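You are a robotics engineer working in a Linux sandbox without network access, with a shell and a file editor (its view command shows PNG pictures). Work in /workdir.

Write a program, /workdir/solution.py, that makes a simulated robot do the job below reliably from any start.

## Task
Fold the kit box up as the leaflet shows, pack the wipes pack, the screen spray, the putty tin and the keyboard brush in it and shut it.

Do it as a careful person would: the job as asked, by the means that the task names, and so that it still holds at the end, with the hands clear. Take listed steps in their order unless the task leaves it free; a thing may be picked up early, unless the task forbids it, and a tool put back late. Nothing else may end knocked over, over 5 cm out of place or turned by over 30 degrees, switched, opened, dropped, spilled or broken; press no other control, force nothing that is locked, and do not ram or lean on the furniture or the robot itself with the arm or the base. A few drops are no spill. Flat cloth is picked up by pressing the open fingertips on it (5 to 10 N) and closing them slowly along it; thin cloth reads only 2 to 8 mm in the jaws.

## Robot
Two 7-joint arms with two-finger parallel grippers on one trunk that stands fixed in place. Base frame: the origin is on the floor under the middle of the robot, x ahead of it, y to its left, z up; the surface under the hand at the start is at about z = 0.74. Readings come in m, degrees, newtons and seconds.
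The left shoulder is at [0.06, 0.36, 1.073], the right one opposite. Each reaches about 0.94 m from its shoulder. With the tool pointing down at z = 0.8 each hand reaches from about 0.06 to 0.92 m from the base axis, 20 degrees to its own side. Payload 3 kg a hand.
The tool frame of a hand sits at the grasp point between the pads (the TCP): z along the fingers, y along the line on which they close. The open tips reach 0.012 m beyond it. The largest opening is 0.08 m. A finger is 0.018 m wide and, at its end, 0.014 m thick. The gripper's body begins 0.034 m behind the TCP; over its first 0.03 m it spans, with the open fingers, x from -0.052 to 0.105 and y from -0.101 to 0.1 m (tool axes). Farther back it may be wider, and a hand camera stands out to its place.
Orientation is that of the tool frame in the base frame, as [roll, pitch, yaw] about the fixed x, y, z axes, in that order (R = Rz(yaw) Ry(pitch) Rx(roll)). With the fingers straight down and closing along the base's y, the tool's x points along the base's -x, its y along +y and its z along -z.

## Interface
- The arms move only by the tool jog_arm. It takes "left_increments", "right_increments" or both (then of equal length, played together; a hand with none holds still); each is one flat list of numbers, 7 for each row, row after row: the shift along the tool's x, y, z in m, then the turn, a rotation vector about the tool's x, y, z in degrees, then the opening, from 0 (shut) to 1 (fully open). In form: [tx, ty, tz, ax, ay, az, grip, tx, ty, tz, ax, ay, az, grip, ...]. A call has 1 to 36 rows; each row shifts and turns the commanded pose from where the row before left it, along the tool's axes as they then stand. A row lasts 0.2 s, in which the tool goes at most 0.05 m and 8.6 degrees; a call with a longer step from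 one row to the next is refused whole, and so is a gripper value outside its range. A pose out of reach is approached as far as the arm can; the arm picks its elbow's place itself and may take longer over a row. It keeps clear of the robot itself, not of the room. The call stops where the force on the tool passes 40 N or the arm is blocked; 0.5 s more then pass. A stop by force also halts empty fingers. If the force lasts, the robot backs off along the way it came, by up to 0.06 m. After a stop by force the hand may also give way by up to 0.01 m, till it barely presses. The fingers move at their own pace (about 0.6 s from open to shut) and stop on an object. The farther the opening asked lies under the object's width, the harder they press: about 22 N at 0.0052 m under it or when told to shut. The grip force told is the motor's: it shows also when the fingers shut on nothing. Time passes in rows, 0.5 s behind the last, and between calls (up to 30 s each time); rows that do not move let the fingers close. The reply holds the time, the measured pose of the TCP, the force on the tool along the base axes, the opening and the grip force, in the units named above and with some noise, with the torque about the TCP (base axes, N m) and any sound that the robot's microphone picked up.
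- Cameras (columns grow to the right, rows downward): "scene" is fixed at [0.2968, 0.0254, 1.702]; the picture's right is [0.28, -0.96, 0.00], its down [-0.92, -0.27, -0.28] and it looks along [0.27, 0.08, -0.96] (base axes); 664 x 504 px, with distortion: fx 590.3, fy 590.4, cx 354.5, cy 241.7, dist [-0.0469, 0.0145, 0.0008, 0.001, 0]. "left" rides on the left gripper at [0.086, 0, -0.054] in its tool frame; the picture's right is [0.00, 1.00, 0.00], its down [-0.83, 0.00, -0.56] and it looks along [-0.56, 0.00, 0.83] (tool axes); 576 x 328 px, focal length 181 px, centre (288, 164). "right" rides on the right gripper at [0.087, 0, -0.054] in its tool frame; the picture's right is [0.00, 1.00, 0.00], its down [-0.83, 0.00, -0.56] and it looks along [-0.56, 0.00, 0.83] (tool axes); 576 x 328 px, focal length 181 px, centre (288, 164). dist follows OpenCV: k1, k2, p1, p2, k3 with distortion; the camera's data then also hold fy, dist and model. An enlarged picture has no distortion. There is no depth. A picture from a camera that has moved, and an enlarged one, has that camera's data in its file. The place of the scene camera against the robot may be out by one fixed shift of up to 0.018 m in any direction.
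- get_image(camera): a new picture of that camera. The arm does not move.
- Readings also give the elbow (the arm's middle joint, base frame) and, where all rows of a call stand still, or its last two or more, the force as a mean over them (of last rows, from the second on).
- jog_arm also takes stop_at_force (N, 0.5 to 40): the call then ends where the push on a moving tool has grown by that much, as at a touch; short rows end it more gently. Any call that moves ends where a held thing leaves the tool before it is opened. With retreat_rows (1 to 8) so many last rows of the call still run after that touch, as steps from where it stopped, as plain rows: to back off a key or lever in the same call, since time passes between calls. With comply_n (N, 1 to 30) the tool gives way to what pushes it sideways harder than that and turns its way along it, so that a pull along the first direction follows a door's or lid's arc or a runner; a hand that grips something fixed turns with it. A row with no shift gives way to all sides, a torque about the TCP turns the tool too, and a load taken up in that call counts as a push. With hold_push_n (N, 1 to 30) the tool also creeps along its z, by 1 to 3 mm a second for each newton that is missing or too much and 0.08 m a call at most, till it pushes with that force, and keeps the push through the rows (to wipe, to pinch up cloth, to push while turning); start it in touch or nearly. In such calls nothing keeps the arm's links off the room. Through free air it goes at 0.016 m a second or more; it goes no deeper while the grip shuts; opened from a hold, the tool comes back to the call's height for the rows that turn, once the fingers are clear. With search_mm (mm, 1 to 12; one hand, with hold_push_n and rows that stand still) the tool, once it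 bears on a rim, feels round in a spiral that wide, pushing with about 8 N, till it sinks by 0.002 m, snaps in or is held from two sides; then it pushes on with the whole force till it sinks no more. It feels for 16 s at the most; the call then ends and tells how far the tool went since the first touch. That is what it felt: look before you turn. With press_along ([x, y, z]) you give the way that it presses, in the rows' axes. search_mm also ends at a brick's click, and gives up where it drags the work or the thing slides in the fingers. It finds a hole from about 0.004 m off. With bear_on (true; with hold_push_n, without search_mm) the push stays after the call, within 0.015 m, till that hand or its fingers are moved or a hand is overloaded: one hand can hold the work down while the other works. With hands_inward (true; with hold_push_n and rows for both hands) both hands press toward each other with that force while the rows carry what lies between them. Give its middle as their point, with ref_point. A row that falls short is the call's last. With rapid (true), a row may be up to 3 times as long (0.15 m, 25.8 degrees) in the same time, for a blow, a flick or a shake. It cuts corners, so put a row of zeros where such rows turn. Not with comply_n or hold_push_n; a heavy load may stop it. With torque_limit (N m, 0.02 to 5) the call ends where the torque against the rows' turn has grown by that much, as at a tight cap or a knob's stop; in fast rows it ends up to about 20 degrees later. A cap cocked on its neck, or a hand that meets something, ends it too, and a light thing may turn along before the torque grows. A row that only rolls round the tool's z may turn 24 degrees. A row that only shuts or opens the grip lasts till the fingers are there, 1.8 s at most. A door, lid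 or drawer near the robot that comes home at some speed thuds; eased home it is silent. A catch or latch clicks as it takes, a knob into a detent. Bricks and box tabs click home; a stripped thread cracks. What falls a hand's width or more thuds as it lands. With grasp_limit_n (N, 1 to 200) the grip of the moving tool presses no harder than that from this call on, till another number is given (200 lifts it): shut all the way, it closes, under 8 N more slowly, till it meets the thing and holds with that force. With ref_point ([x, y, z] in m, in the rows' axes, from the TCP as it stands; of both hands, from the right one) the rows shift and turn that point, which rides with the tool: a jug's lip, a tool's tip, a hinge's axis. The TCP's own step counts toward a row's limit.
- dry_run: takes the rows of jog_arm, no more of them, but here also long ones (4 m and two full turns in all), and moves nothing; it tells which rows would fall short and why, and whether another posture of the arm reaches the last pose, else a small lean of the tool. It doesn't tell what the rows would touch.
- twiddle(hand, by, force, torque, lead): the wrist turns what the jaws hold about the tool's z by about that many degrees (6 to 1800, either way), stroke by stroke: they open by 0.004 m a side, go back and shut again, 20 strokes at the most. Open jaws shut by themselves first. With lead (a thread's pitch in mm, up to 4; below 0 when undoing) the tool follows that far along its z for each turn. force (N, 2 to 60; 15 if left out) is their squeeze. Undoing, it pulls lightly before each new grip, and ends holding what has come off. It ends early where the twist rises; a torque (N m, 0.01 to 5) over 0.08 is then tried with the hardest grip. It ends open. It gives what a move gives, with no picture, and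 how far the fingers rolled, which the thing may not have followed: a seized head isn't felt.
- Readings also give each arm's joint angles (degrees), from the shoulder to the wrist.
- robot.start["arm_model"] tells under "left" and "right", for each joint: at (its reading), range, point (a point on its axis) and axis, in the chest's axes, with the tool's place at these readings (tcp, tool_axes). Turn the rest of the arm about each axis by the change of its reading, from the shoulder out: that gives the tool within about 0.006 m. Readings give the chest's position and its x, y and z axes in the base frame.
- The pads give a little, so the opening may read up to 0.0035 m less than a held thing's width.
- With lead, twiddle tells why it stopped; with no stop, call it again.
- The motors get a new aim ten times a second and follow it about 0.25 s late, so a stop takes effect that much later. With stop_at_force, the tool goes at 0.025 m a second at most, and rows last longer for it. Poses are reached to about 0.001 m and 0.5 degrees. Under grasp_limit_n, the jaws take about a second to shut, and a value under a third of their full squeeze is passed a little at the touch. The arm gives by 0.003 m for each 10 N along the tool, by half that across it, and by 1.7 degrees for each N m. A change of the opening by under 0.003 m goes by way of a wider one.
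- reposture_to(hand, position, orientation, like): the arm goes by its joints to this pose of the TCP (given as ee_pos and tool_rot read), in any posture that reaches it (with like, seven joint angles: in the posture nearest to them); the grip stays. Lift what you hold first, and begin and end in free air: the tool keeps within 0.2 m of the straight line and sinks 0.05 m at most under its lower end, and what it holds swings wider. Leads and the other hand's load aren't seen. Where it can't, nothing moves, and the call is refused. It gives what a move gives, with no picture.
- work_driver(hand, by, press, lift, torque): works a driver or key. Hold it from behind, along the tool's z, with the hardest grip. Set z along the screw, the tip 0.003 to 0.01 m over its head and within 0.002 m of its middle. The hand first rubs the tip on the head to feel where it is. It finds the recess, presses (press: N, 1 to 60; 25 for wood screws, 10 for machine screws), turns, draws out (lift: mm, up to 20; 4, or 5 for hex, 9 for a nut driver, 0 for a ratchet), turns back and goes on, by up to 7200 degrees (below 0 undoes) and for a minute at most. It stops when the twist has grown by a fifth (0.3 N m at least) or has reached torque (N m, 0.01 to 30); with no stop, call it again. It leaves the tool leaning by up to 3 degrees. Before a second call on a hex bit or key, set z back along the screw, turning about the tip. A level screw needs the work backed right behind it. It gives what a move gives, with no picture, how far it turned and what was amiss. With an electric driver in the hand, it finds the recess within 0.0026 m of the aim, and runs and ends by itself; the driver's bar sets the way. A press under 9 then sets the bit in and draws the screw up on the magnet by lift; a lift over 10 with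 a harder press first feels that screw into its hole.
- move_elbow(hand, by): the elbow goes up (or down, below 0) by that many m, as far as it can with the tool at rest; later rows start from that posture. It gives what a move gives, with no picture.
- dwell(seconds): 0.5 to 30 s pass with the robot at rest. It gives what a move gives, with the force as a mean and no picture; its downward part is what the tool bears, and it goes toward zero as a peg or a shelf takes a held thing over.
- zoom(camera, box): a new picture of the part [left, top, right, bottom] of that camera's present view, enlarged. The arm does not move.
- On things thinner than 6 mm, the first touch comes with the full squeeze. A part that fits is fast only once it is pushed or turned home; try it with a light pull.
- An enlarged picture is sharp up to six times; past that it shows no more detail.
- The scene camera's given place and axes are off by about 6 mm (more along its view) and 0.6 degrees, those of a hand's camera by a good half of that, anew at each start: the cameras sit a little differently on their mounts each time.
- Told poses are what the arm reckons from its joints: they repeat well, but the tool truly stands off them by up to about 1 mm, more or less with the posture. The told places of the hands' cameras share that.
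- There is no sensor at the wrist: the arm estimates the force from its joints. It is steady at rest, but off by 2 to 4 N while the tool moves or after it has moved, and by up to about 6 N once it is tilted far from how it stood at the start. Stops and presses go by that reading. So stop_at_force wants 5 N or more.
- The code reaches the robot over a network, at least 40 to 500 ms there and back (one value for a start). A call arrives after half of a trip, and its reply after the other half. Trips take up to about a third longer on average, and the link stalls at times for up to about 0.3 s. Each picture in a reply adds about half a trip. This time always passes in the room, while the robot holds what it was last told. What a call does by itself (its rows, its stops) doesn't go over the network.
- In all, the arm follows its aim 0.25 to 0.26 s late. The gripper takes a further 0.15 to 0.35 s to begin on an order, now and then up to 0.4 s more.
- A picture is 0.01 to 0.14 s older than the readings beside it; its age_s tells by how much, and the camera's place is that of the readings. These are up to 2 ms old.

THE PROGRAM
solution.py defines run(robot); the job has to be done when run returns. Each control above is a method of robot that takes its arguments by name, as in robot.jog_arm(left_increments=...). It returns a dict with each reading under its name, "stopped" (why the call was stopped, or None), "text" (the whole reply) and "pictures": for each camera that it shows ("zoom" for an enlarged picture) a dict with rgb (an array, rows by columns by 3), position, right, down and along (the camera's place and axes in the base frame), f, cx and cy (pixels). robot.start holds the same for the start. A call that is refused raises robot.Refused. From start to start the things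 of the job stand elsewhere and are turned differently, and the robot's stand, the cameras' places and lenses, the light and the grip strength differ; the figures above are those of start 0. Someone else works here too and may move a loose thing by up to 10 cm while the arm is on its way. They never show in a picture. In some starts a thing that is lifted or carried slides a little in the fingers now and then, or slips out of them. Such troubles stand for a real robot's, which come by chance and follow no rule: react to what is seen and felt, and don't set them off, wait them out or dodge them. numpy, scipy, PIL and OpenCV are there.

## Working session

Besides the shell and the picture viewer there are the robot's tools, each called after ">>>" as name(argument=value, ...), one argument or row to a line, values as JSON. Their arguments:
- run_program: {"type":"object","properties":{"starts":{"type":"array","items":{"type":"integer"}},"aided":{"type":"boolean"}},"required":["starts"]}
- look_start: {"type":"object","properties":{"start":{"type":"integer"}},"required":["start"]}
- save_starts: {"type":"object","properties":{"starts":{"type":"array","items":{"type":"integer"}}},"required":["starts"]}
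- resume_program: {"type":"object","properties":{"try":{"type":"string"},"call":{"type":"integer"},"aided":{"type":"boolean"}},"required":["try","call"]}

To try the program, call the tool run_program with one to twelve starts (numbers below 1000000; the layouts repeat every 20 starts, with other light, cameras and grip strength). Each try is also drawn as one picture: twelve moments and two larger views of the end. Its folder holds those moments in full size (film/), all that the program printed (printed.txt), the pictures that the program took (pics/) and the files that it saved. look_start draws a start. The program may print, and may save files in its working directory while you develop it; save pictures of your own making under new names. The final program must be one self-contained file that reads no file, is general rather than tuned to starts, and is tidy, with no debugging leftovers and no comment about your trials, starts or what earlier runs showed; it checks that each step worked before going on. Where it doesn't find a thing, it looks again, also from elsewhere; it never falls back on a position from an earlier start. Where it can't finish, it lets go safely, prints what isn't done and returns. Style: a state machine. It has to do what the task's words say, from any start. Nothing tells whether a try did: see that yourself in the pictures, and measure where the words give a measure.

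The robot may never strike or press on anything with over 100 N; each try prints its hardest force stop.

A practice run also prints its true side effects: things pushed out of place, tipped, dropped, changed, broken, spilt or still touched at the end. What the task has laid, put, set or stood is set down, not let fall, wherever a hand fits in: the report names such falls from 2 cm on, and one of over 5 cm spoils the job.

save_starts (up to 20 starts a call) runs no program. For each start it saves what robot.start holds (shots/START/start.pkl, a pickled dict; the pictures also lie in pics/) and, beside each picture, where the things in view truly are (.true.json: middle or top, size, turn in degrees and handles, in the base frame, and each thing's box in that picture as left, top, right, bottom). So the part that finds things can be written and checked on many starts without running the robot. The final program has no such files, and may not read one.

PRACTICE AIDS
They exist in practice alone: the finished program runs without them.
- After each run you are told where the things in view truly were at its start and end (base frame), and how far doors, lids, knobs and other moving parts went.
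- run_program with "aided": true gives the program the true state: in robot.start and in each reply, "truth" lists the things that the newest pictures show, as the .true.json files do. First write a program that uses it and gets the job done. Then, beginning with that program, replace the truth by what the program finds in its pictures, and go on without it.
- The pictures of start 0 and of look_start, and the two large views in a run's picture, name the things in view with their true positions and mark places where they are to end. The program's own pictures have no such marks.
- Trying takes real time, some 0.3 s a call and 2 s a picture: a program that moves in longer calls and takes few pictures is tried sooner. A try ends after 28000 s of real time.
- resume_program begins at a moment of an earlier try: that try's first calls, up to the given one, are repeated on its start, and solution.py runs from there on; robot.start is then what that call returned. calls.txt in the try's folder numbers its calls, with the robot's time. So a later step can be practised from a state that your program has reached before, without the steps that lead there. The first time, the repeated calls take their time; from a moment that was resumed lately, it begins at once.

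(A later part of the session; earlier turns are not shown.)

View /workdir/tmp/a.png

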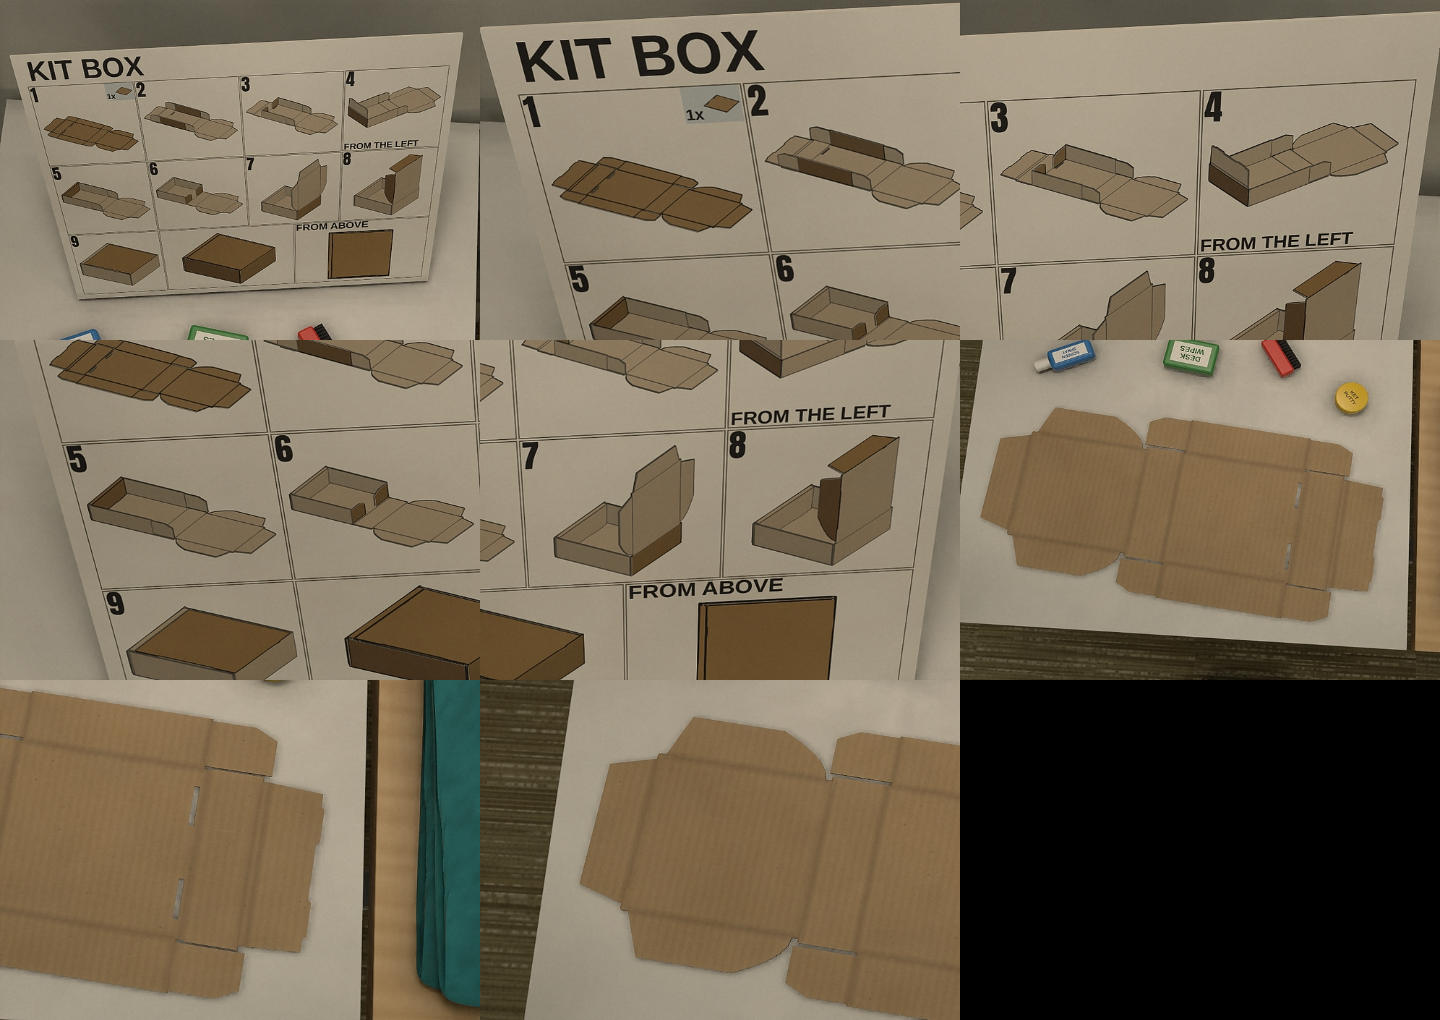

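>>> run_program(
  starts=[100,101,102,103,104,105,106,107,108,109],
)

```text
start 100: the program ran to its end; ended at 666 s after 387 calls; force stops 1, the hardest at 40 N; side effects: none; picture: runs/106_start100/film.png
truly, at the start (base frame, m): kit box middle [0.513, 0.023, 0.741], turned 28.0 degrees; wipes pack middle [0.713, 0.143, 0.75], turned -73.0 degrees; kit box inside top [0.512, 0.024, 0.743], turned 28.0 degrees; screen spray middle [0.709, 0.276, 0.75], turned -50.0 degrees; putty tin middle [0.733, -0.043, 0.75], turned 69.0 degrees; keyboard brush middle [0.739, 0.05, 0.749], turned -169.0 degrees; kit box right lid wing middle [0.493, 0.257, 0.741], turned to 0.0 degrees (shut 90.0, open 0.0); kit box lid middle [0.412, 0.21, 0.741], turned to -0.0 degrees (shut 90.0, open 0.0); kit box right back ear middle [0.552, 0.167, 0.741], turned to 0.0 degrees (shut 90.0, open 0.0); kit box back wall middle [0.461, 0.118, 0.741], turned to -0.0 degrees (shut 90.0, open 0.0); kit box lid flap middle [0.365, 0.297, 0.741], turned to 0.0 degrees (shut 90.0, open 0.0); kit box left front ear middle [0.474, -0.123, 0.741], turned to -0.0 degrees (shut 90.0, open 0.0); kit box front wall middle [0.564, -0.073, 0.741], turned to -0.0 degrees (shut 90.0, open 0.0); kit box wall top middle [0.578, -0.098, 0.741], turned to -0.0 degrees (shut 90.0, open 0.0); kit box inner wall middle [0.591, -0.122, 0.741], turned to 0.0 degrees (shut 90.0, open 0.0); kit box left lid wing middle [0.328, 0.168, 0.741], turned to 0.0 degrees (shut 90.0, open 0.0)
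truly, at the end (base frame, m): kit box inside top [0.535, -0.041, 0.743], turned -7.0 degrees; kit box wall top middle [0.525, -0.123, 0.791], turned to 88.5 degrees (shut 90.0, open 0.0); kit box lid middle [0.535, -0.038, 0.787], turned to 92.1 degrees (shut 90.0, open 0.0); kit box inner wall middle [0.525, -0.119, 0.766], turned to 90.7 degrees (shut 90.0, open 0.0); kit box front wall middle [0.524, -0.126, 0.766], turned to 89.4 degrees (shut 90.0, open 0.0); kit box left lid wing middle [0.46, -0.031, 0.768], turned to 87.8 degrees (shut 90.0, open 0.0); kit box left side middle [0.456, -0.033, 0.766], turned to 89.5 degrees (shut 90.0, open 0.0); kit box right side middle [0.613, -0.053, 0.766], turned to 89.6 degrees (shut 90.0, open 0.0); kit box back wall middle [0.545, 0.041, 0.766], turned to 90.4 degrees (shut 90.0, open 0.0); folded teal t-shirt middle [0.564, -0.429, 0.769], turned -89.0 degrees; folded teal t-shirt middle [0.569, -0.422, 0.75], turned -91.0 degrees; box leaflet middle [0.899, 0.03, 0.873], turned -91.0 degrees
truly, parts that move: kit box right lid wing turns from 90 (shut) to 0 (open) degrees: 0 at the start, -0.1 to 172 on the way, 92.5 at the end; kit box lid turns from 90 (shut) to 0 (open) degrees: -0 at the start, -3.3 to 92.1 on the way, 92.1 at the end; kit box right back ear turns from 90 (shut) to 0 (open) degrees: 0 at the start, -35 to 171.6 on the way, 88.9 at the end; kit box back wall turns from 90 (shut) to 0 (open) degrees: -0 at the start, -5.5 to 90.5 on the way, 90.4 at the end; kit box lid flap turns from 90 (shut) to 0 (open) degrees: 0 at the start, -0.1 to 172 on the way, 98 at the end; kit box left front ear turns from 90 (shut) to 0 (open) degrees: -0 at the start, -43.6 to 138.7 on the way, 89.6 at the end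; kit box front wall turns from 90 (shut) to 0 (open) degrees: -0 at the start, -0 to 90.5 on the way, 89.4 at the end; kit box wall top turns from 90 (shut) to 0 (open) degrees: -0 at the start, -0 to 97.3 on the way, 88.5 at the end

start 101: the program ran to its end; ended at 691 s after 433 calls; force stops 1, the hardest at 40 N; side effects: none; picture: runs/106_start101/film.png
truly, at the start (base frame, m): kit box middle [0.563, 0.041, 0.741], turned -6.0 degrees; wipes pack middle [0.794, 0.116, 0.75], turned 81.0 degrees; kit box inside top [0.563, 0.043, 0.743], turned -6.0 degrees; screen spray middle [0.781, 0.29, 0.75], turned 24.0 degrees; putty tin middle [0.743, -0.104, 0.75], turned -140.0 degrees; keyboard brush middle [0.803, -0.006, 0.749], turned -148.0 degrees; kit box inner wall middle [0.546, -0.122, 0.741], turned to 0.0 degrees (shut 90.0, open 0.0); kit box left lid wing middle [0.493, 0.265, 0.741], turned to 0.0 degrees (shut 90.0, open 0.0); kit box wall top middle [0.549, -0.095, 0.741], turned to -0.0 degrees (shut 90.0, open 0.0); kit box right front ear middle [0.655, -0.079, 0.741], turned to -0.0 degrees (shut 90.0, open 0.0); kit box lid middle [0.586, 0.252, 0.741], turned to 0.0 degrees (shut 90.0, open 0.0); kit box front wall middle [0.552, -0.067, 0.741], turned to -0.0 degrees (shut 90.0, open 0.0); kit box lid flap middle [0.596, 0.351, 0.741], turned to 0.0 degrees (shut 90.0, open 0.0); kit box left back ear middle [0.472, 0.16, 0.741], turned to 0.0 degrees (shut 90.0, open 0.0); kit box back wall middle [0.575, 0.149, 0.741], turned to -0.0 degrees (shut 90.0, open 0.0); kit box right lid wing middle [0.679, 0.246, 0.741], turned to 0.0 degrees (shut 90.0, open 0.0)
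truly, at the end (base frame, m): kit box inside top [0.532, -0.081, 0.743], turned -7.0 degrees; kit box wall top middle [0.522, -0.163, 0.791], turned to 88.6 degrees (shut 90.0, open 0.0); kit box lid middle [0.533, -0.078, 0.787], turned to 92.1 degrees (shut 90.0, open 0.0); kit box inner wall middle [0.522, -0.16, 0.766], turned to 90.5 degrees (shut 90.0, open 0.0); kit box front wall middle [0.521, -0.167, 0.766], turned to 89.4 degrees (shut 90.0, open 0.0); kit box left lid wing middle [0.458, -0.071, 0.768], turned to 87.8 degrees (shut 90.0, open 0.0); kit box right side middle [0.611, -0.093, 0.766], turned to 89.5 degrees (shut 90.0, open 0.0); kit box left side middle [0.454, -0.073, 0.766], turned to 89.5 degrees (shut 90.0, open 0.0); kit box back wall middle [0.543, 0.0, 0.766], turned to 90.4 degrees (shut 90.0, open 0.0); folded teal t-shirt middle [0.614, -0.379, 0.769], turned -89.0 degrees; folded teal t-shirt middle [0.619, -0.372, 0.75], turned -91.0 degrees; box leaflet middle [0.973, 0.09, 0.873], turned -83.0 degrees
truly, parts that move: kit box inner wall turns from 90 (shut) to 0 (open) degrees: 0 at the start, 0 to 106.5 on the way, 90.5 at the end; kit box left lid wing turns from 90 (shut) to 0 (open) degrees: 0 at the start, 0 to 99 on the way, 87.8 at the end; kit box wall top turns from 90 (shut) to 0 (open) degrees: -0 at the start, -0 to 97 on the way, 88.6 at the end; kit box right front ear turns from 90 (shut) to 0 (open) degrees: -0 at the start, -52.2 to 140.7 on the way, 89.6 at the end; kit box lid turns from 90 (shut) to 0 (open) degrees: 0 at the start, -2.5 to 92.1 on the way, 92.1 at the end; kit box front wall turns from 90 (shut) to 0 (open) degrees: -0 at the start, -0 to 90.6 on the way, 89.4 at the end; kit box lid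 flap turns from 90 (shut) to 0 (open) degrees: 0 at the start, -0.1 to 172 on the way, 97.8 at the end; kit box left back ear turns from 90 (shut) to 0 (open) degrees: 0 at the start, -11.2 to 171.7 on the way, 90 at the end
pick thing: a move ended early: stopped in row 10 (right hand): the force on the tool passed its limit at 40 N (the readings are from after the stop); the commanded pose is now the measured one

start 102: the program ran to its end; ended at 641 s after 392 calls; force stops 0; side effects: none; picture: runs/106_start102/film.png
truly, at the start (base frame, m): kit box middle [0.528, 0.044, 0.741], turned 30.0 degrees; wipes pack middle [0.736, 0.197, 0.75], turned 42.0 degrees; kit box inside top [0.527, 0.046, 0.743], turned 30.0 degrees; screen spray middle [0.747, 0.323, 0.75], turned 133.0 degrees; putty tin middle [0.744, -0.018, 0.75], turned 27.0 degrees; keyboard brush middle [0.758, 0.065, 0.749], turned -41.0 degrees; kit box right lid wing middle [0.5, 0.277, 0.741], turned to 0.0 degrees (shut 90.0, open 0.0); kit box left front ear middle [0.494, -0.103, 0.741], turned to -0.0 degrees (shut 90.0, open 0.0); kit box inner wall middle [0.611, -0.098, 0.741], turned to 0.0 degrees (shut 90.0, open 0.0); kit box right back ear middle [0.563, 0.19, 0.741], turned to 0.0 degrees (shut 90.0, open 0.0); kit box wall top middle [0.597, -0.074, 0.741], turned to -0.0 degrees (shut 90.0, open 0.0); kit box lid flap middle [0.371, 0.313, 0.741], turned to 0.0 degrees (shut 90.0, open 0.0); kit box front wall middle [0.583, -0.05, 0.741], turned to -0.0 degrees (shut 90.0, open 0.0); kit box lid middle [0.421, 0.228, 0.741], turned to -0.0 degrees (shut 90.0, open 0.0); kit box left side middle [0.438, -0.008, 0.741], turned to 0.0 degrees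 (shut 90.0, open 0.0); folded teal t-shirt middle [0.564, -0.379, 0.769], turned -89.0 degrees
truly, at the end (base frame, m): kit box inside top [0.537, -0.049, 0.743], turned -8.0 degrees; kit box wall top middle [0.526, -0.131, 0.791], turned to 88.6 degrees (shut 90.0, open 0.0); kit box lid middle [0.538, -0.046, 0.787], turned to 92.1 degrees (shut 90.0, open 0.0); kit box inner wall middle [0.527, -0.127, 0.766], turned to 90.6 degrees (shut 90.0, open 0.0); kit box front wall middle [0.526, -0.134, 0.766], turned to 89.4 degrees (shut 90.0, open 0.0); kit box left lid wing middle [0.463, -0.038, 0.768], turned to 87.8 degrees (shut 90.0, open 0.0); kit box left side middle [0.458, -0.04, 0.766], turned to 89.5 degrees (shut 90.0, open 0.0); kit box right side middle [0.615, -0.061, 0.766], turned to 89.6 degrees (shut 90.0, open 0.0); kit box back wall middle [0.548, 0.033, 0.766], turned to 90.3 degrees (shut 90.0, open 0.0); folded teal t-shirt middle [0.564, -0.379, 0.769], turned -89.0 degrees; folded teal t-shirt middle [0.569, -0.373, 0.75], turned -91.0 degrees; box leaflet middle [0.927, 0.093, 0.873], turned -89.0 degrees
truly, parts that move: kit box right lid wing turns from 90 (shut) to 0 (open) degrees: 0 at the start, 0 to 172 on the way, 92.1 at the end; kit box left front ear turns from 90 (shut) to 0 (open) degrees: -0 at the start, -40.6 to 141.1 on the way, 89.6 at the end; kit box inner wall turns from 90 (shut) to 0 (open) degrees: 0 at the start, 0 to 109.9 on the way, 90.6 at the end; kit box right back ear turns from 90 (shut) to 0 (open) degrees: 0 at the start, -37.3 to 169.1 on the way, 83.8 at the end; kit box wall top turns from 90 (shut) to 0 (open) degrees: -0 at the start, -0 to 97.2 on the way, 88.6 at the end; kit box lid flap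 turns from 90 (shut) to 0 (open) degrees: 0 at the start, 0 to 172 on the way, 98 at the end; kit box front wall turns from 90 (shut) to 0 (open) degrees: -0 at the start, -0 to 90.5 on the way, 89.4 at the end; kit box lid turns from 90 (shut) to 0 (open) degrees: -0 at the start, -2.5 to 92.1 on the way, 92.1 at the end

start 103: the program ran to its end; ended at 605 s after 388 calls; force stops 0; side effects: none; picture: runs/106_start103/film.png
truly, at the start (base frame, m): kit box middle [0.422, -0.013, 0.741], turned 18.0 degrees; wipes pack middle [0.614, 0.031, 0.75], turned 116.0 degrees; kit box inside top [0.421, -0.011, 0.743], turned 18.0 degrees; screen spray middle [0.608, 0.134, 0.75], turned -77.0 degrees; putty tin middle [0.513, -0.254, 0.75], turned 88.0 degrees; keyboard brush middle [0.638, -0.227, 0.749], turned -102.0 degrees; kit box inner wall middle [0.473, -0.169, 0.741], turned to 0.0 degrees (shut 90.0, open 0.0); folded teal t-shirt middle [0.464, -0.479, 0.769], turned -89.0 degrees; folded teal t-shirt middle [0.469, -0.472, 0.75], turned -91.0 degrees; kit box wall top middle [0.465, -0.143, 0.741], turned to -0.0 degrees (shut 90.0, open 0.0); box leaflet middle [0.812, 0.033, 0.873], turned -93.0 degrees; kit box right front ear middle [0.555, -0.085, 0.741], turned to -0.0 degrees (shut 90.0, open 0.0); kit box front wall middle [0.456, -0.116, 0.741], turned to -0.0 degrees (shut 90.0, open 0.0); kit box right back ear middle [0.487, 0.122, 0.741], turned to 0.0 degrees (shut 90.0, open 0.0); kit box right side middle [0.521, 0.019, 0.741], turned to -0.0 degrees (shut 90.0, open 0.0); kit box right lid wing middle [0.444, 0.221, 0.741], turned to 0.0 degrees (shut 90.0, open 0.0)
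truly, at the end (base frame, m): kit box inside top [0.513, -0.13, 0.743], turned -7.0 degrees; kit box wall top middle [0.503, -0.213, 0.791], turned to 86.9 degrees (shut 90.0, open 0.0); kit box lid middle [0.513, -0.127, 0.787], turned to 92.1 degrees (shut 90.0, open 0.0); kit box inner wall middle [0.503, -0.209, 0.767], turned to 92.2 degrees (shut 90.0, open 0.0); kit box front wall middle [0.502, -0.216, 0.766], turned to 89.4 degrees (shut 90.0, open 0.0); kit box left lid wing middle [0.438, -0.121, 0.768], turned to 87.8 degrees (shut 90.0, open 0.0); kit box left side middle [0.434, -0.122, 0.766], turned to 89.5 degrees (shut 90.0, open 0.0); kit box right side middle [0.591, -0.142, 0.766], turned to 89.5 degrees (shut 90.0, open 0.0); kit box back wall middle [0.523, -0.049, 0.766], turned to 90.4 degrees (shut 90.0, open 0.0); box leaflet middle [0.812, 0.033, 0.873], turned -93.0 degrees; folded teal t-shirt middle [0.464, -0.479, 0.769], turned -89.0 degrees; folded teal t-shirt middle [0.469, -0.472, 0.75], turned -91.0 degrees
truly, parts that move: kit box inner wall turns from 90 (shut) to 0 (open) degrees: 0 at the start, 0 to 111.2 on the way, 92.2 at the end; kit box wall top turns from 90 (shut) to 0 (open) degrees: -0 at the start, -0 to 89.5 on the way, 86.9 at the end; kit box right front ear turns from 90 (shut) to 0 (open) degrees: -0 at the start, -34.1 to 141.6 on the way, 89.6 at the end; kit box front wall turns from 90 (shut) to 0 (open) degrees: -0 at the start, -0 to 90.6 on the way, 89.4 at the end; kit box right back ear turns from 90 (shut) to 0 (open) degrees: 0 at the start, -34.7 to 168.7 on the way, 83.9 at the end; kit box right side turns from 90 (shut) to 0 (open) degrees: -0 at the start, -0 to 149.8 on the way, 89.5 at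 the end; kit box right lid wing turns from 90 (shut) to 0 (open) degrees: 0 at the start, -0.1 to 172 on the way, 91.9 at the end; kit box lid flap turns from 90 (shut) to 0 (open) degrees: 0 at the start, 0 to 172 on the way, 97.6 at the end

start 104: the program ran to its end; ended at 676 s after 438 calls; force stops 1, the hardest at 40 N; side effects: none; picture: runs/106_start104/film.png
truly, at the start (base frame, m): kit box middle [0.556, -0.033, 0.741], turned 25.0 degrees; wipes pack middle [0.774, 0.111, 0.75], turned 108.0 degrees; kit box inside top [0.556, -0.031, 0.743], turned 25.0 degrees; screen spray middle [0.63, 0.227, 0.75], turned -128.0 degrees; putty tin middle [0.828, -0.188, 0.75], turned -162.0 degrees; keyboard brush middle [0.752, -0.04, 0.749], turned 124.0 degrees; kit box left front ear middle [0.509, -0.176, 0.741], turned to -0.0 degrees (shut 90.0, open 0.0); kit box wall top middle [0.614, -0.156, 0.741], turned to -0.0 degrees (shut 90.0, open 0.0); kit box front wall middle [0.602, -0.131, 0.741], turned to -0.0 degrees (shut 90.0, open 0.0); kit box inner wall middle [0.626, -0.181, 0.741], turned to 0.0 degrees (shut 90.0, open 0.0); kit box left side middle [0.462, -0.076, 0.741], turned to 0.0 degrees (shut 90.0, open 0.0); kit box right lid wing middle [0.55, 0.202, 0.741], turned to 0.0 degrees (shut 90.0, open 0.0); kit box right back ear middle [0.604, 0.109, 0.741], turned to 0.0 degrees (shut 90.0, open 0.0); kit box lid middle [0.467, 0.16, 0.741], turned to -0.0 degrees (shut 90.0, open 0.0); kit box right front ear middle [0.697, -0.089, 0.741], turned to -0.0 degrees (shut 90.0, open 0.0); kit box back wall middle [0.51, 0.066, 0.741], turned to -0.0 degrees (shut 90.0, open 0.0)
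truly, at the end (base frame, m): kit box inside top [0.52, -0.148, 0.743], turned -7.0 degrees; kit box wall top middle [0.509, -0.23, 0.791], turned to 88.1 degrees (shut 90.0, open 0.0); kit box lid middle [0.52, -0.145, 0.787], turned to 92.1 degrees (shut 90.0, open 0.0); kit box inner wall middle [0.509, -0.227, 0.767], turned to 91.0 degrees (shut 90.0, open 0.0); kit box front wall middle [0.509, -0.234, 0.766], turned to 89.4 degrees (shut 90.0, open 0.0); kit box left lid wing middle [0.445, -0.138, 0.768], turned to 87.8 degrees (shut 90.0, open 0.0); kit box right lid wing middle [0.593, -0.157, 0.768], turned to 92.1 degrees (shut 90.0, open 0.0); kit box left side middle [0.441, -0.14, 0.766], turned to 89.5 degrees (shut 90.0, open 0.0); kit box right side middle [0.598, -0.16, 0.766], turned to 89.6 degrees (shut 90.0, open 0.0); kit box back wall middle [0.53, -0.067, 0.766], turned to 90.4 degrees (shut 90.0, open 0.0); folded teal t-shirt middle [0.614, -0.479, 0.769], turned -89.0 degrees; folded teal t-shirt middle [0.619, -0.472, 0.75], turned -91.0 degrees; box leaflet middle [0.953, 0.078, 0.873], turned -88.0 degrees
truly, parts that move: kit box left front ear turns from 90 (shut) to 0 (open) degrees: -0 at the start, -45.6 to 140.2 on the way, 89.6 at the end; kit box wall top turns from 90 (shut) to 0 (open) degrees: -0 at the start, -0 to 97.3 on the way, 88.1 at the end; kit box front wall turns from 90 (shut) to 0 (open) degrees: -0 at the start, -0 to 90.5 on the way, 89.4 at the end; kit box inner wall turns from 90 (shut) to 0 (open) degrees: 0 at the start, 0 to 109.4 on the way, 91 at the end; kit box left side turns from 90 (shut) to 0 (open) degrees: 0 at the start, 0 to 152.7 on the way, 89.5 at the end; kit box right lid wing turns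 from 90 (shut) to 0 (open) degrees: 0 at the start, 0 to 172 on the way, 92.1 at the end; kit box right back ear turns from 90 (shut) to 0 (open) degrees: 0 at the start, -34.4 to 168.1 on the way, 84.9 at the end; kit box lid turns from 90 (shut) to 0 (open) degrees: -0 at the start, -2.3 to 92.1 on the way, 92.1 at the end
crease lid flaps: a move ended early: stopped in row 3 (left hand): the force on the tool passed its limit at 40 N (the readings are from after the stop); the commanded pose is now the measured one

start 105: the program ran to its end; ended at 685 s after 408 calls; force stops 2, the hardest at 46 N; side effects: none; picture: runs/106_start105/film.png
truly, at the start (base frame, m): kit box middle [0.416, -0.025, 0.741], turned -18.0 degrees; wipes pack middle [0.655, 0.117, 0.75], turned 100.0 degrees; kit box inside top [0.417, -0.023, 0.743], turned -18.0 degrees; screen spray middle [0.666, 0.242, 0.75], turned -11.0 degrees; putty tin middle [0.603, -0.117, 0.75], turned -88.0 degrees; keyboard brush middle [0.681, -0.043, 0.749], turned 9.0 degrees; kit box right front ear middle [0.482, -0.161, 0.741], turned to -0.0 degrees (shut 90.0, open 0.0); folded teal t-shirt middle [0.514, -0.479, 0.769], turned -89.0 degrees; folded teal t-shirt middle [0.519, -0.472, 0.75], turned -91.0 degrees; kit box right side middle [0.515, -0.056, 0.741], turned to -0.0 degrees (shut 90.0, open 0.0); kit box right lid wing middle [0.57, 0.152, 0.741], turned to 0.0 degrees (shut 90.0, open 0.0); kit box inner wall middle [0.367, -0.182, 0.741], turned to 0.0 degrees (shut 90.0, open 0.0); kit box lid flap middle [0.51, 0.272, 0.741], turned to 0.0 degrees (shut 90.0, open 0.0); kit box wall top middle [0.375, -0.155, 0.741], turned to -0.0 degrees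 (shut 90.0, open 0.0); kit box lid middle [0.48, 0.177, 0.741], turned to 0.0 degrees (shut 90.0, open 0.0); kit box front wall middle [0.384, -0.129, 0.741], turned to -0.0 degrees (shut 90.0, open 0.0)
truly, at the end (base frame, m): kit box middle [0.725, -0.214, 0.741], turned 92.0 degrees; wipes pack middle [0.759, -0.237, 0.753], turned -88.0 degrees; kit box inside top [0.723, -0.214, 0.743], turned 92.0 degrees; screen spray middle [0.728, -0.183, 0.753], turned 142.0 degrees; putty tin middle [0.603, -0.117, 0.75], turned -88.0 degrees; keyboard brush middle [0.681, -0.043, 0.749], turned 9.0 degrees; kit box lid flap middle [0.446, -0.225, 0.808], turned to 97.4 degrees (shut 90.0, open 0.0); kit box left lid wing middle [0.52, -0.31, 0.785], turned to 44.7 degrees (shut 90.0, open 0.0); kit box right side middle [0.722, -0.135, 0.766], turned to 89.5 degrees (shut 90.0, open 0.0); kit box lid middle [0.516, -0.222, 0.771], turned to -2.0 degrees (shut 90.0, open 0.0); kit box right back ear middle [0.641, -0.166, 0.766], turned to 86.8 degrees (shut 90.0, open 0.0); kit box right lid wing middle [0.514, -0.148, 0.791], turned to 91.7 degrees (shut 90.0, open 0.0); kit box wall top middle [0.806, -0.211, 0.791], turned to 86.2 degrees (shut 90.0, open 0.0); kit box inner wall middle [0.802, -0.211, 0.767], turned to 92.9 degrees (shut 90.0, open 0.0); kit box front wall middle [0.809, -0.211, 0.766], turned to 89.4 degrees (shut 90.0, open 0.0); kit box back wall middle [0.617, -0.218, 0.748], turned to 14.7 degrees (shut 90.0, open 0.0)
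truly, parts that move: kit box right front ear turns from 90 (shut) to 0 (open) degrees: -0 at the start, -36.5 to 136.5 on the way, 89.6 at the end; kit box right side turns from 90 (shut) to 0 (open) degrees: -0 at the start, -0 to 150.3 on the way, 89.5 at the end; kit box right lid wing turns from 90 (shut) to 0 (open) degrees: 0 at the start, 0 to 172 on the way, 91.7 at the end; kit box inner wall turns from 90 (shut) to 0 (open) degrees: 0 at the start, 0 to 111.4 on the way, 92.9 at the end; kit box lid flap turns from 90 (shut) to 0 (open) degrees: 0 at the start, 0 to 172 on the way, 97.4 at the end; kit box wall top turns from 90 (shut) to 0 (open) degrees: -0 at the start, -0 to 97 on the way, 86.2 at the end; kit box lid turns from 90 (shut) to 0 (open) degrees: 0 at the start, -2.9 to 9.6 on the way, -2 at the end; kit box front wall turns from 90 (shut) to 0 (open) degrees: -0 at the start, -0 to 90.6 on the way, 89.4 at the end
roll front wall: a move ended early: stopped in row 5 (left hand): the force on the tool passed its limit at 40 N (the readings are from after the stop); the commanded pose is now the measured one
pack thing: a move ended early: stopped in row 18 (left hand): the held thing left the tool; the commanded pose is now the measured one
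check packing: not in its place: screen spray
pick thing: a finger landed on something beside the screen spray
take stock: a move ended early: out of reach
take stock: a move ended early: out of reach
take stock: a move ended early: out of reach
take stock: a move ended early: out of reach
not done: pick thing and the steps after it

start 106: the program ran to its end; ended at 726 s after 461 calls; force stops 0; side effects: none; picture: runs/106_start106/film.png
truly, at the start (base frame, m): kit box middle [0.437, 0.152, 0.741], turned -19.0 degrees; wipes pack middle [0.673, 0.162, 0.75], turned -25.0 degrees; kit box inside top [0.437, 0.153, 0.743], turned -19.0 degrees; screen spray middle [0.684, 0.267, 0.75], turned -118.0 degrees; putty tin middle [0.668, -0.069, 0.75], turned -42.0 degrees; keyboard brush middle [0.586, 0.046, 0.749], turned 2.0 degrees; kit box right front ear middle [0.499, 0.014, 0.741], turned to -0.0 degrees (shut 90.0, open 0.0); kit box inner wall middle [0.383, -0.003, 0.741], turned to -0.0 degrees (shut 90.0, open 0.0); kit box wall top middle [0.392, 0.023, 0.741], turned to -0.0 degrees (shut 90.0, open 0.0); kit box lid middle [0.505, 0.353, 0.741], turned to -0.0 degrees (shut 90.0, open 0.0); kit box right lid wing middle [0.595, 0.325, 0.741], turned to 0.0 degrees (shut 90.0, open 0.0); kit box front wall middle [0.401, 0.049, 0.741], turned to -0.0 degrees (shut 90.0, open 0.0); kit box lid flap middle [0.538, 0.446, 0.741], turned to -0.0 degrees (shut 90.0, open 0.0); kit box left lid wing middle [0.418, 0.386, 0.741], turned to 0.0 degrees (shut 90.0, open 0.0); kit box back wall middle [0.472, 0.255, 0.741], turned to -0.0 degrees (shut 90.0, open 0.0); kit box right side middle [0.535, 0.118, 0.741], turned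 to -0.0 degrees (shut 90.0, open 0.0)
truly, at the end (base frame, m): kit box inside top [0.536, -0.037, 0.743], turned -7.0 degrees; kit box wall top middle [0.526, -0.119, 0.791], turned to 89.6 degrees (shut 90.0, open 0.0); kit box lid middle [0.536, -0.034, 0.787], turned to 92.1 degrees (shut 90.0, open 0.0); kit box inner wall middle [0.527, -0.115, 0.766], turned to 89.6 degrees (shut 90.0, open 0.0); kit box front wall middle [0.526, -0.122, 0.766], turned to 89.4 degrees (shut 90.0, open 0.0); kit box left lid wing middle [0.462, -0.027, 0.768], turned to 87.8 degrees (shut 90.0, open 0.0); kit box left side middle [0.457, -0.029, 0.766], turned to 89.5 degrees (shut 90.0, open 0.0); kit box right side middle [0.615, -0.048, 0.766], turned to 89.5 degrees (shut 90.0, open 0.0); kit box back wall middle [0.546, 0.045, 0.766], turned to 90.3 degrees (shut 90.0, open 0.0); folded teal t-shirt middle [0.514, -0.379, 0.769], turned -89.0 degrees; box leaflet middle [0.865, 0.107, 0.873], turned -95.0 degrees; folded teal t-shirt middle [0.519, -0.372, 0.75], turned -91.0 degrees
truly, parts that move: kit box right front ear turns from 90 (shut) to 0 (open) degrees: -0 at the start, -32.9 to 137.2 on the way, 89.6 at the end; kit box inner wall turns from 90 (shut) to 0 (open) degrees: -0 at the start, -0 to 104.4 on the way, 89.6 at the end; kit box wall top turns from 90 (shut) to 0 (open) degrees: -0 at the start, -0 to 97.1 on the way, 89.6 at the end; kit box lid turns from 90 (shut) to 0 (open) degrees: -0 at the start, -1.1 to 92.1 on the way, 92.1 at the end; kit box right lid wing turns from 90 (shut) to 0 (open) degrees: 0 at the start, -0.1 to 172 on the way, 91.6 at the end; kit box front wall turns from 90 (shut) to 0 (open) degrees: -0 at the start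, -0 to 90.6 on the way, 89.4 at the end; kit box lid flap turns from 90 (shut) to 0 (open) degrees: -0 at the start, -0 to 172 on the way, 97.6 at the end; kit box left lid wing turns from 90 (shut) to 0 (open) degrees: 0 at the start, -0.1 to 95.3 on the way, 87.8 at the end

start 107: the program ran to its end; ended at 617 s after 382 calls; force stops 0; side effects: none; picture: runs/106_start107/film.png
truly, at the start (base frame, m): kit box middle [0.516, -0.04, 0.741], turned 22.0 degrees; wipes pack middle [0.726, -0.031, 0.75], turned 154.0 degrees; kit box inside top [0.516, -0.038, 0.743], turned 22.0 degrees; screen spray middle [0.737, 0.122, 0.75], turned 179.0 degrees; putty tin middle [0.727, -0.116, 0.75], turned 95.0 degrees; keyboard brush middle [0.732, -0.187, 0.749], turned 143.0 degrees; kit box right lid wing middle [0.522, 0.195, 0.741], turned to 0.0 degrees (shut 90.0, open 0.0); kit box lid middle [0.437, 0.157, 0.741], turned to 0.0 degrees (shut 90.0, open 0.0); kit box right back ear middle [0.572, 0.1, 0.741], turned to 0.0 degrees (shut 90.0, open 0.0); kit box lid flap middle [0.399, 0.249, 0.741], turned to 0.0 degrees (shut 90.0, open 0.0); kit box left front ear middle [0.462, -0.18, 0.741], turned to -0.0 degrees (shut 90.0, open 0.0); kit box back wall middle [0.476, 0.061, 0.741], turned to -0.0 degrees (shut 90.0, open 0.0); kit box inner wall middle [0.578, -0.192, 0.741], turned to 0.0 degrees (shut 90.0, open 0.0); kit box wall top middle [0.568, -0.166, 0.741], turned to -0.0 degrees (shut 90.0, open 0.0); kit box front wall middle [0.557, -0.14, 0.741], turned to -0.0 degrees (shut 90.0, open 0.0); kit box left lid wing middle [0.349, 0.125, 0.741], turned to 0.0 degrees (shut 90.0, open 0.0)
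truly, at the end (base frame, m): kit box inside top [0.532, -0.078, 0.743], turned -7.0 degrees; kit box wall top middle [0.521, -0.16, 0.791], turned to 89.2 degrees (shut 90.0, open 0.0); kit box lid middle [0.532, -0.075, 0.787], turned to 92.1 degrees (shut 90.0, open 0.0); kit box inner wall middle [0.522, -0.156, 0.766], turned to 90.0 degrees (shut 90.0, open 0.0); kit box front wall middle [0.521, -0.163, 0.766], turned to 89.4 degrees (shut 90.0, open 0.0); kit box left lid wing middle [0.457, -0.068, 0.768], turned to 87.8 degrees (shut 90.0, open 0.0); kit box left side middle [0.453, -0.07, 0.766], turned to 89.5 degrees (shut 90.0, open 0.0); kit box right side middle [0.61, -0.089, 0.766], turned to 89.5 degrees (shut 90.0, open 0.0); kit box back wall middle [0.542, 0.004, 0.766], turned to 90.4 degrees (shut 90.0, open 0.0); box leaflet middle [0.918, -0.092, 0.873], turned -96.0 degrees; folded teal t-shirt middle [0.564, -0.529, 0.769], turned -89.0 degrees; folded teal t-shirt middle [0.569, -0.522, 0.75], turned -91.0 degrees
truly, parts that move: kit box right lid wing turns from 90 (shut) to 0 (open) degrees: 0 at the start, 0 to 172 on the way, 92 at the end; kit box lid turns from 90 (shut) to 0 (open) degrees: 0 at the start, -2.7 to 92.1 on the way, 92.1 at the end; kit box right back ear turns from 90 (shut) to 0 (open) degrees: 0 at the start, -35.5 to 168.4 on the way, 82.7 at the end; kit box lid flap turns from 90 (shut) to 0 (open) degrees: 0 at the start, 0 to 172 on the way, 97.9 at the end; kit box left front ear turns from 90 (shut) to 0 (open) degrees: -0 at the start, -42.7 to 143.1 on the way, 89.6 at the end; kit box back wall turns from 90 (shut) to 0 (open) degrees: -0 at the start, -5.3 to 90.5 on the way, 90.4 at the end; kit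 box inner wall turns from 90 (shut) to 0 (open) degrees: 0 at the start, 0 to 109.7 on the way, 90 at the end; kit box wall top turns from 90 (shut) to 0 (open) degrees: -0 at the start, -0 to 97.3 on the way, 89.2 at the end

start 108: the program ran to its end; ended at 793 s after 392 calls; force stops 0; side effects: none; picture: runs/106_start108/film.png
truly, at the start (base frame, m): kit box middle [0.433, -0.017, 0.741], turned 15.0 degrees; wipes pack middle [0.66, 0.134, 0.75], turned 96.0 degrees; kit box inside top [0.432, -0.015, 0.743], turned 15.0 degrees; screen spray middle [0.61, 0.242, 0.75], turned 168.0 degrees; putty tin middle [0.66, -0.122, 0.75], turned -165.0 degrees; keyboard brush middle [0.652, 0.004, 0.749], turned -122.0 degrees; kit box inner wall middle [0.476, -0.175, 0.741], turned to 0.0 degrees (shut 90.0, open 0.0); kit box wall top middle [0.469, -0.149, 0.741], turned to -0.0 degrees (shut 90.0, open 0.0); kit box front wall middle [0.461, -0.122, 0.741], turned to -0.0 degrees (shut 90.0, open 0.0); kit box right lid wing middle [0.466, 0.216, 0.741], turned to 0.0 degrees (shut 90.0, open 0.0); kit box right front ear middle [0.561, -0.095, 0.741], turned to -0.0 degrees (shut 90.0, open 0.0); folded teal t-shirt middle [0.514, -0.429, 0.769], turned -89.0 degrees; kit box left front ear middle [0.362, -0.15, 0.741], turned to -0.0 degrees (shut 90.0, open 0.0); folded teal t-shirt middle [0.519, -0.422, 0.75], turned -91.0 degrees; kit box lid flap middle [0.35, 0.283, 0.741], turned to 0.0 degrees (shut 90.0, open 0.0); kit box lid middle [0.376, 0.188, 0.741], turned to -0.0 degrees (shut 90.0, open 0.0)
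truly, at the end (base frame, m): kit box inside top [0.504, -0.146, 0.743], turned -7.0 degrees; kit box wall top middle [0.494, -0.228, 0.791], turned to 89.4 degrees (shut 90.0, open 0.0); kit box lid middle [0.505, -0.143, 0.787], turned to 92.1 degrees (shut 90.0, open 0.0); kit box inner wall middle [0.495, -0.225, 0.766], turned to 89.8 degrees (shut 90.0, open 0.0); kit box front wall middle [0.494, -0.232, 0.766], turned to 89.4 degrees (shut 90.0, open 0.0); kit box lid flap middle [0.496, -0.218, 0.764], turned to 98.5 degrees (shut 90.0, open 0.0); kit box left lid wing middle [0.43, -0.136, 0.768], turned to 87.8 degrees (shut 90.0, open 0.0); kit box right side middle [0.583, -0.158, 0.766], turned to 89.5 degrees (shut 90.0, open 0.0); kit box left side middle [0.426, -0.138, 0.766], turned to 89.5 degrees (shut 90.0, open 0.0); kit box back wall middle [0.514, -0.065, 0.766], turned to 90.3 degrees (shut 90.0, open 0.0); folded teal t-shirt middle [0.514, -0.429, 0.769], turned -89.0 degrees; folded teal t-shirt middle [0.519, -0.422, 0.75], turned -91.0 degrees; box leaflet middle [0.858, 0.02, 0.873], turned -87.0 degrees
truly, parts that move: kit box inner wall turns from 90 (shut) to 0 (open) degrees: 0 at the start, 0 to 107.2 on the way, 89.8 at the end; kit box wall top turns from 90 (shut) to 0 (open) degrees: -0 at the start, -0 to 97.6 on the way, 89.4 at the end; kit box front wall turns from 90 (shut) to 0 (open) degrees: -0 at the start, -0 to 90.5 on the way, 89.4 at the end; kit box right lid wing turns from 90 (shut) to 0 (open) degrees: 0 at the start, -0.1 to 172 on the way, 93.4 at the end; kit box right front ear turns from 90 (shut) to 0 (open) degrees: -0 at the start, -34.6 to 139.9 on the way, 89.6 at the end; kit box left front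 ear turns from 90 (shut) to 0 (open) degrees: -0 at the start, -43 to 138.9 on the way, 89.6 at the end; kit box lid flap turns from 90 (shut) to 0 (open) degrees: 0 at the start, 0 to 172 on the way, 98.5 at the end; kit box lid turns from 90 (shut) to 0 (open) degrees: -0 at the start, -3.4 to 92.1 on the way, 92.1 at the end

start 109: the program ran to its end; ended at 729 s after 387 calls; force stops 1, the hardest at 40 N; side effects: none; picture: runs/106_start109/film.png
truly, at the start (base frame, m): kit box middle [0.545, -0.061, 0.741], turned 32.0 degrees; wipes pack middle [0.768, -0.113, 0.75], turned 76.0 degrees; kit box inside top [0.544, -0.059, 0.743], turned 32.0 degrees; screen spray middle [0.656, 0.221, 0.75], turned 176.0 degrees; putty tin middle [0.758, -0.241, 0.75], turned -95.0 degrees; keyboard brush middle [0.799, 0.189, 0.749], turned -65.0 degrees; kit box right lid wing middle [0.511, 0.172, 0.741], turned to 0.0 degrees (shut 90.0, open 0.0); kit box lid flap middle [0.381, 0.204, 0.741], turned to 0.0 degrees (shut 90.0, open 0.0); kit box lid middle [0.433, 0.12, 0.741], turned to -0.0 degrees (shut 90.0, open 0.0); folded teal t-shirt middle [0.614, -0.479, 0.769], turned -89.0 degrees; folded teal t-shirt middle [0.619, -0.472, 0.75], turned -91.0 degrees; kit box inner wall middle [0.631, -0.2, 0.741], turned to -0.0 degrees (shut 90.0, open 0.0); kit box right back ear middle [0.576, 0.086, 0.741], turned to 0.0 degrees (shut 90.0, open 0.0); kit box left front ear middle [0.515, -0.209, 0.741], turned to -0.0 degrees (shut 90.0, open 0.0); kit box wall top middle [0.617, -0.177, 0.741], turned to -0.0 degrees (shut 90.0, open 0.0); kit box front wall middle [0.602, -0.153, 0.741], turned to -0.0 degrees (shut 90.0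, open 0.0)
truly, at the end (base frame, m): kit box inside top [0.518, -0.139, 0.743], turned -8.0 degrees; kit box wall top middle [0.507, -0.221, 0.791], turned to 88.1 degrees (shut 90.0, open 0.0); kit box lid middle [0.519, -0.137, 0.787], turned to 92.1 degrees (shut 90.0, open 0.0); kit box inner wall middle [0.508, -0.218, 0.767], turned to 91.1 degrees (shut 90.0, open 0.0); kit box front wall middle [0.507, -0.225, 0.766], turned to 89.4 degrees (shut 90.0, open 0.0); kit box left lid wing middle [0.444, -0.129, 0.768], turned to 87.8 degrees (shut 90.0, open 0.0); kit box left side middle [0.44, -0.13, 0.766], turned to 89.5 degrees (shut 90.0, open 0.0); kit box right side middle [0.596, -0.152, 0.766], turned to 89.9 degrees (shut 90.0, open 0.0); kit box back wall middle [0.53, -0.058, 0.766], turned to 90.4 degrees (shut 90.0, open 0.0); folded teal t-shirt middle [0.614, -0.479, 0.769], turned -89.0 degrees; folded teal t-shirt middle [0.619, -0.472, 0.75], turned -91.0 degrees; box leaflet middle [0.98, 0.007, 0.873], turned -80.0 degrees
truly, parts that move: kit box right lid wing turns from 90 (shut) to 0 (open) degrees: 0 at the start, -0.1 to 172 on the way, 92.8 at the end; kit box lid flap turns from 90 (shut) to 0 (open) degrees: 0 at the start, 0 to 172 on the way, 98.1 at the end; kit box lid turns from 90 (shut) to 0 (open) degrees: -0 at the start, -3.1 to 92.1 on the way, 92.1 at the end; kit box inner wall turns from 90 (shut) to 0 (open) degrees: -0 at the start, -0 to 109.6 on the way, 91.1 at the end; kit box right back ear turns from 90 (shut) to 0 (open) degrees: 0 at the start, -38.8 to 169.7 on the way, 85.3 at the end; kit box left front ear turns from 90 (shut) to 0 (open) degrees: -0 at the start, -37.4 to 141.3 on the way, 89.6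 at the end; kit box wall top turns from 90 (shut) to 0 (open) degrees: -0 at the start, -0 to 97 on the way, 88.1 at the end; kit box front wall turns from 90 (shut) to 0 (open) degrees: -0 at the start, -0 to 90.5 on the way, 89.4 at the end
```

```bash
cd /workdir; cp solution.py tmp/final_106.py; ls runs/106_start105 runs/106_start105/film; ls runs/106_start105/pics | grep png | tail -22; tail -75 runs/106_start105/calls.txt | tr '\n' ';'
```

```text
runs/106_start105:
calls.txt
film
film.png
pics
printed.txt
solution.py

runs/106_start105/film:
00_0s.png
01_35s.png
02_72s.png
03_110s.png
04_165s.png
05_228s.png
06_299s.png
07_411s.png
08_534s.png
09_599s.png
10_649s.png
11_685s.png
385_left.png
386_right.png
387_scene.png
388_left.png
389_right.png
393_left.png
400_left.png
409_left.png
410_right.png
414_left.png
415_right.png
417_left.png
418_right.png
419_scene.png
420_left.png
421_right.png
430_left.png
431_right.png
433_scene.png
439_scene.png
445_scene.png
451_scene.png
334 559.4 s jog_arm;335 560.3 s jog_arm;336 561.3 s jog_arm;337 562.8 s jog_arm;338 564.5 s jog_arm;339 567.9 s jog_arm;340 568.0 s get_image;341 568.3 s get_image;342 569.1 s get_image;343 569.4 s get_image;344 569.6 s get_image;345 573.6 s jog_arm;346 575.8 s jog_arm;347 577.3 s jog_arm;348 577.5 s get_image;349 579.0 s jog_arm;350 580.7 s jog_arm;351 582.3 s jog_arm;352 583.8 s jog_arm;353 585.0 s jog_arm;354 591.8 s jog_arm;355 592.0 s get_image;356 592.9 s jog_arm;357 596.0 s jog_arm;358 596.8 s jog_arm;359 597.9 s jog_arm;360 599.3 s jog_arm;361 601.0 s jog_arm;362 604.5 s jog_arm;363 604.6 s get_image;364 604.9 s get_image;365 606.4 s jog_arm;366 607.2 s jog_arm;367 608.3 s jog_arm;368 608.4 s get_image;369 608.7 s get_image;370 610.2 s jog_arm;371 610.4 s get_image;372 610.6 s get_image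;373 611.4 s get_image;374 611.7 s get_image;375 612.0 s get_image;376 616.6 s jog_arm;377 619.9 s jog_arm;378 621.3 s jog_arm;379 622.7 s jog_arm;380 623.7 s jog_arm;381 624.6 s jog_arm;382 627.2 s jog_arm;383 630.6 s jog_arm;384 630.8 s get_image;385 631.0 s get_image;386 635.6 s jog_arm;387 635.8 s get_image;388 641.8 s jog_arm;389 642.6 s jog_arm;390 643.5 s jog_arm;391 644.7 s jog_arm;392 649.1 s jog_arm;393 649.2 s get_image;394 654.9 s jog_arm;395 655.9 s jog_arm;396 656.8 s jog_arm;397 658.0 s jog_arm;398 663.0 s jog_arm;399 663.1 s get_image;400 668.9 s jog_arm;401 669.7 s jog_arm;402 670.5 s jog_arm;403 671.6 s jog_arm;404 677.2 s jog_arm;405 677.4 s get_image;406 683.0 s jog_arm;407 684.0 s jog_arm;408 684.9 s jog_arm;
```

View /workdir/runs/106_start105/film.png

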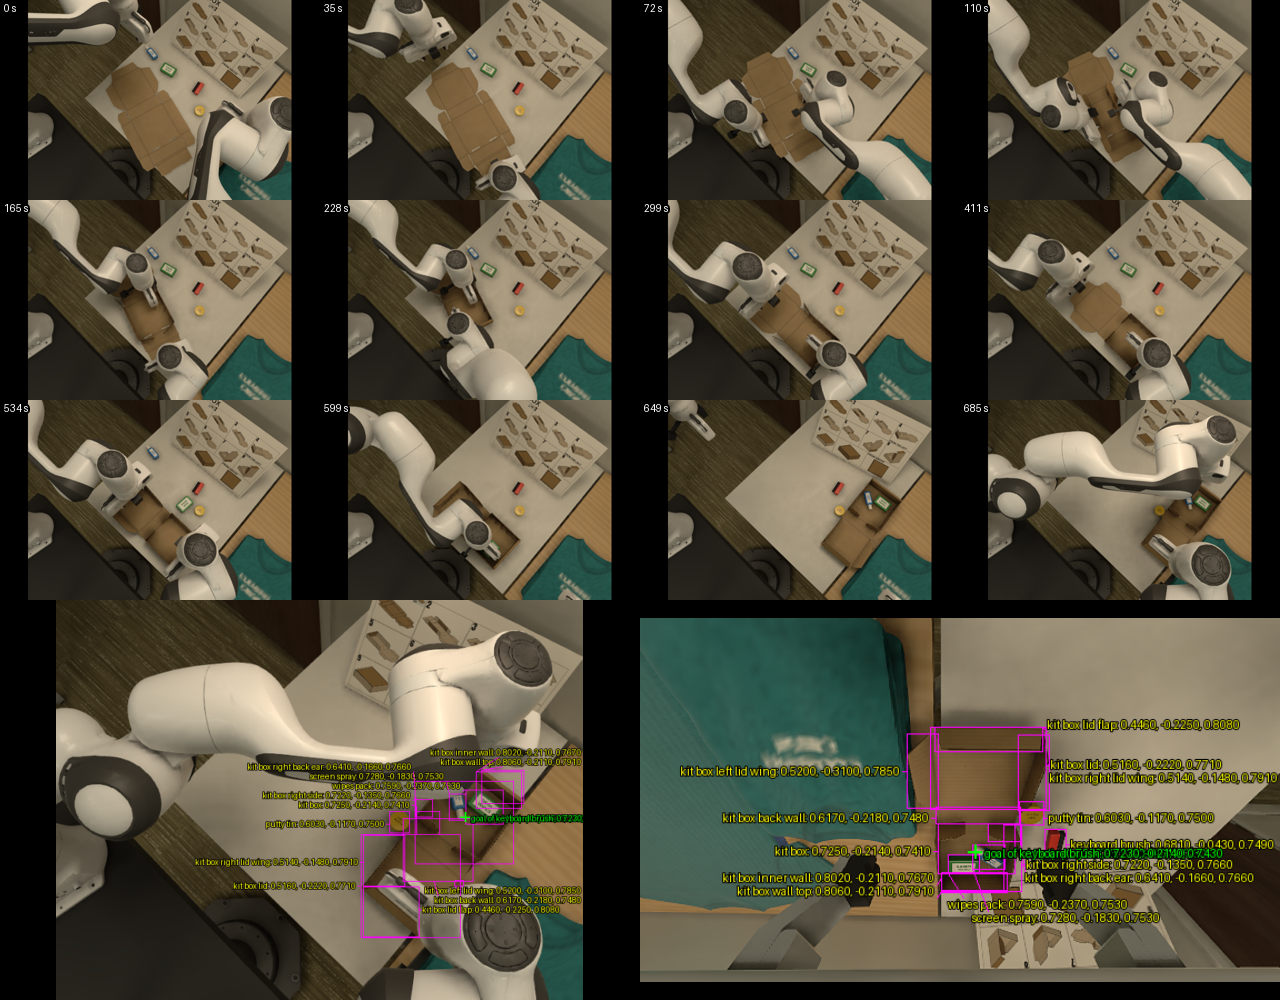

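```bash
cd /workdir && python3 - <<'E'
import cv2, numpy as np
d='runs/106_start105/pics/'
fs=['400_left','409_left','410_right','414_left','415_right','420_left','421_right','430_left','431_right']
ims=[cv2.putText(cv2.imread(d+f+'.png'),f,(5,20),0,0.7,(0,255,255),2) for f in fs]
cv2.imwrite('tmp/a.png', np.vstack([np.hstack(ims[i:i+3]) for i in range(0,9,3)]))
E
```

```text
(no output)
```

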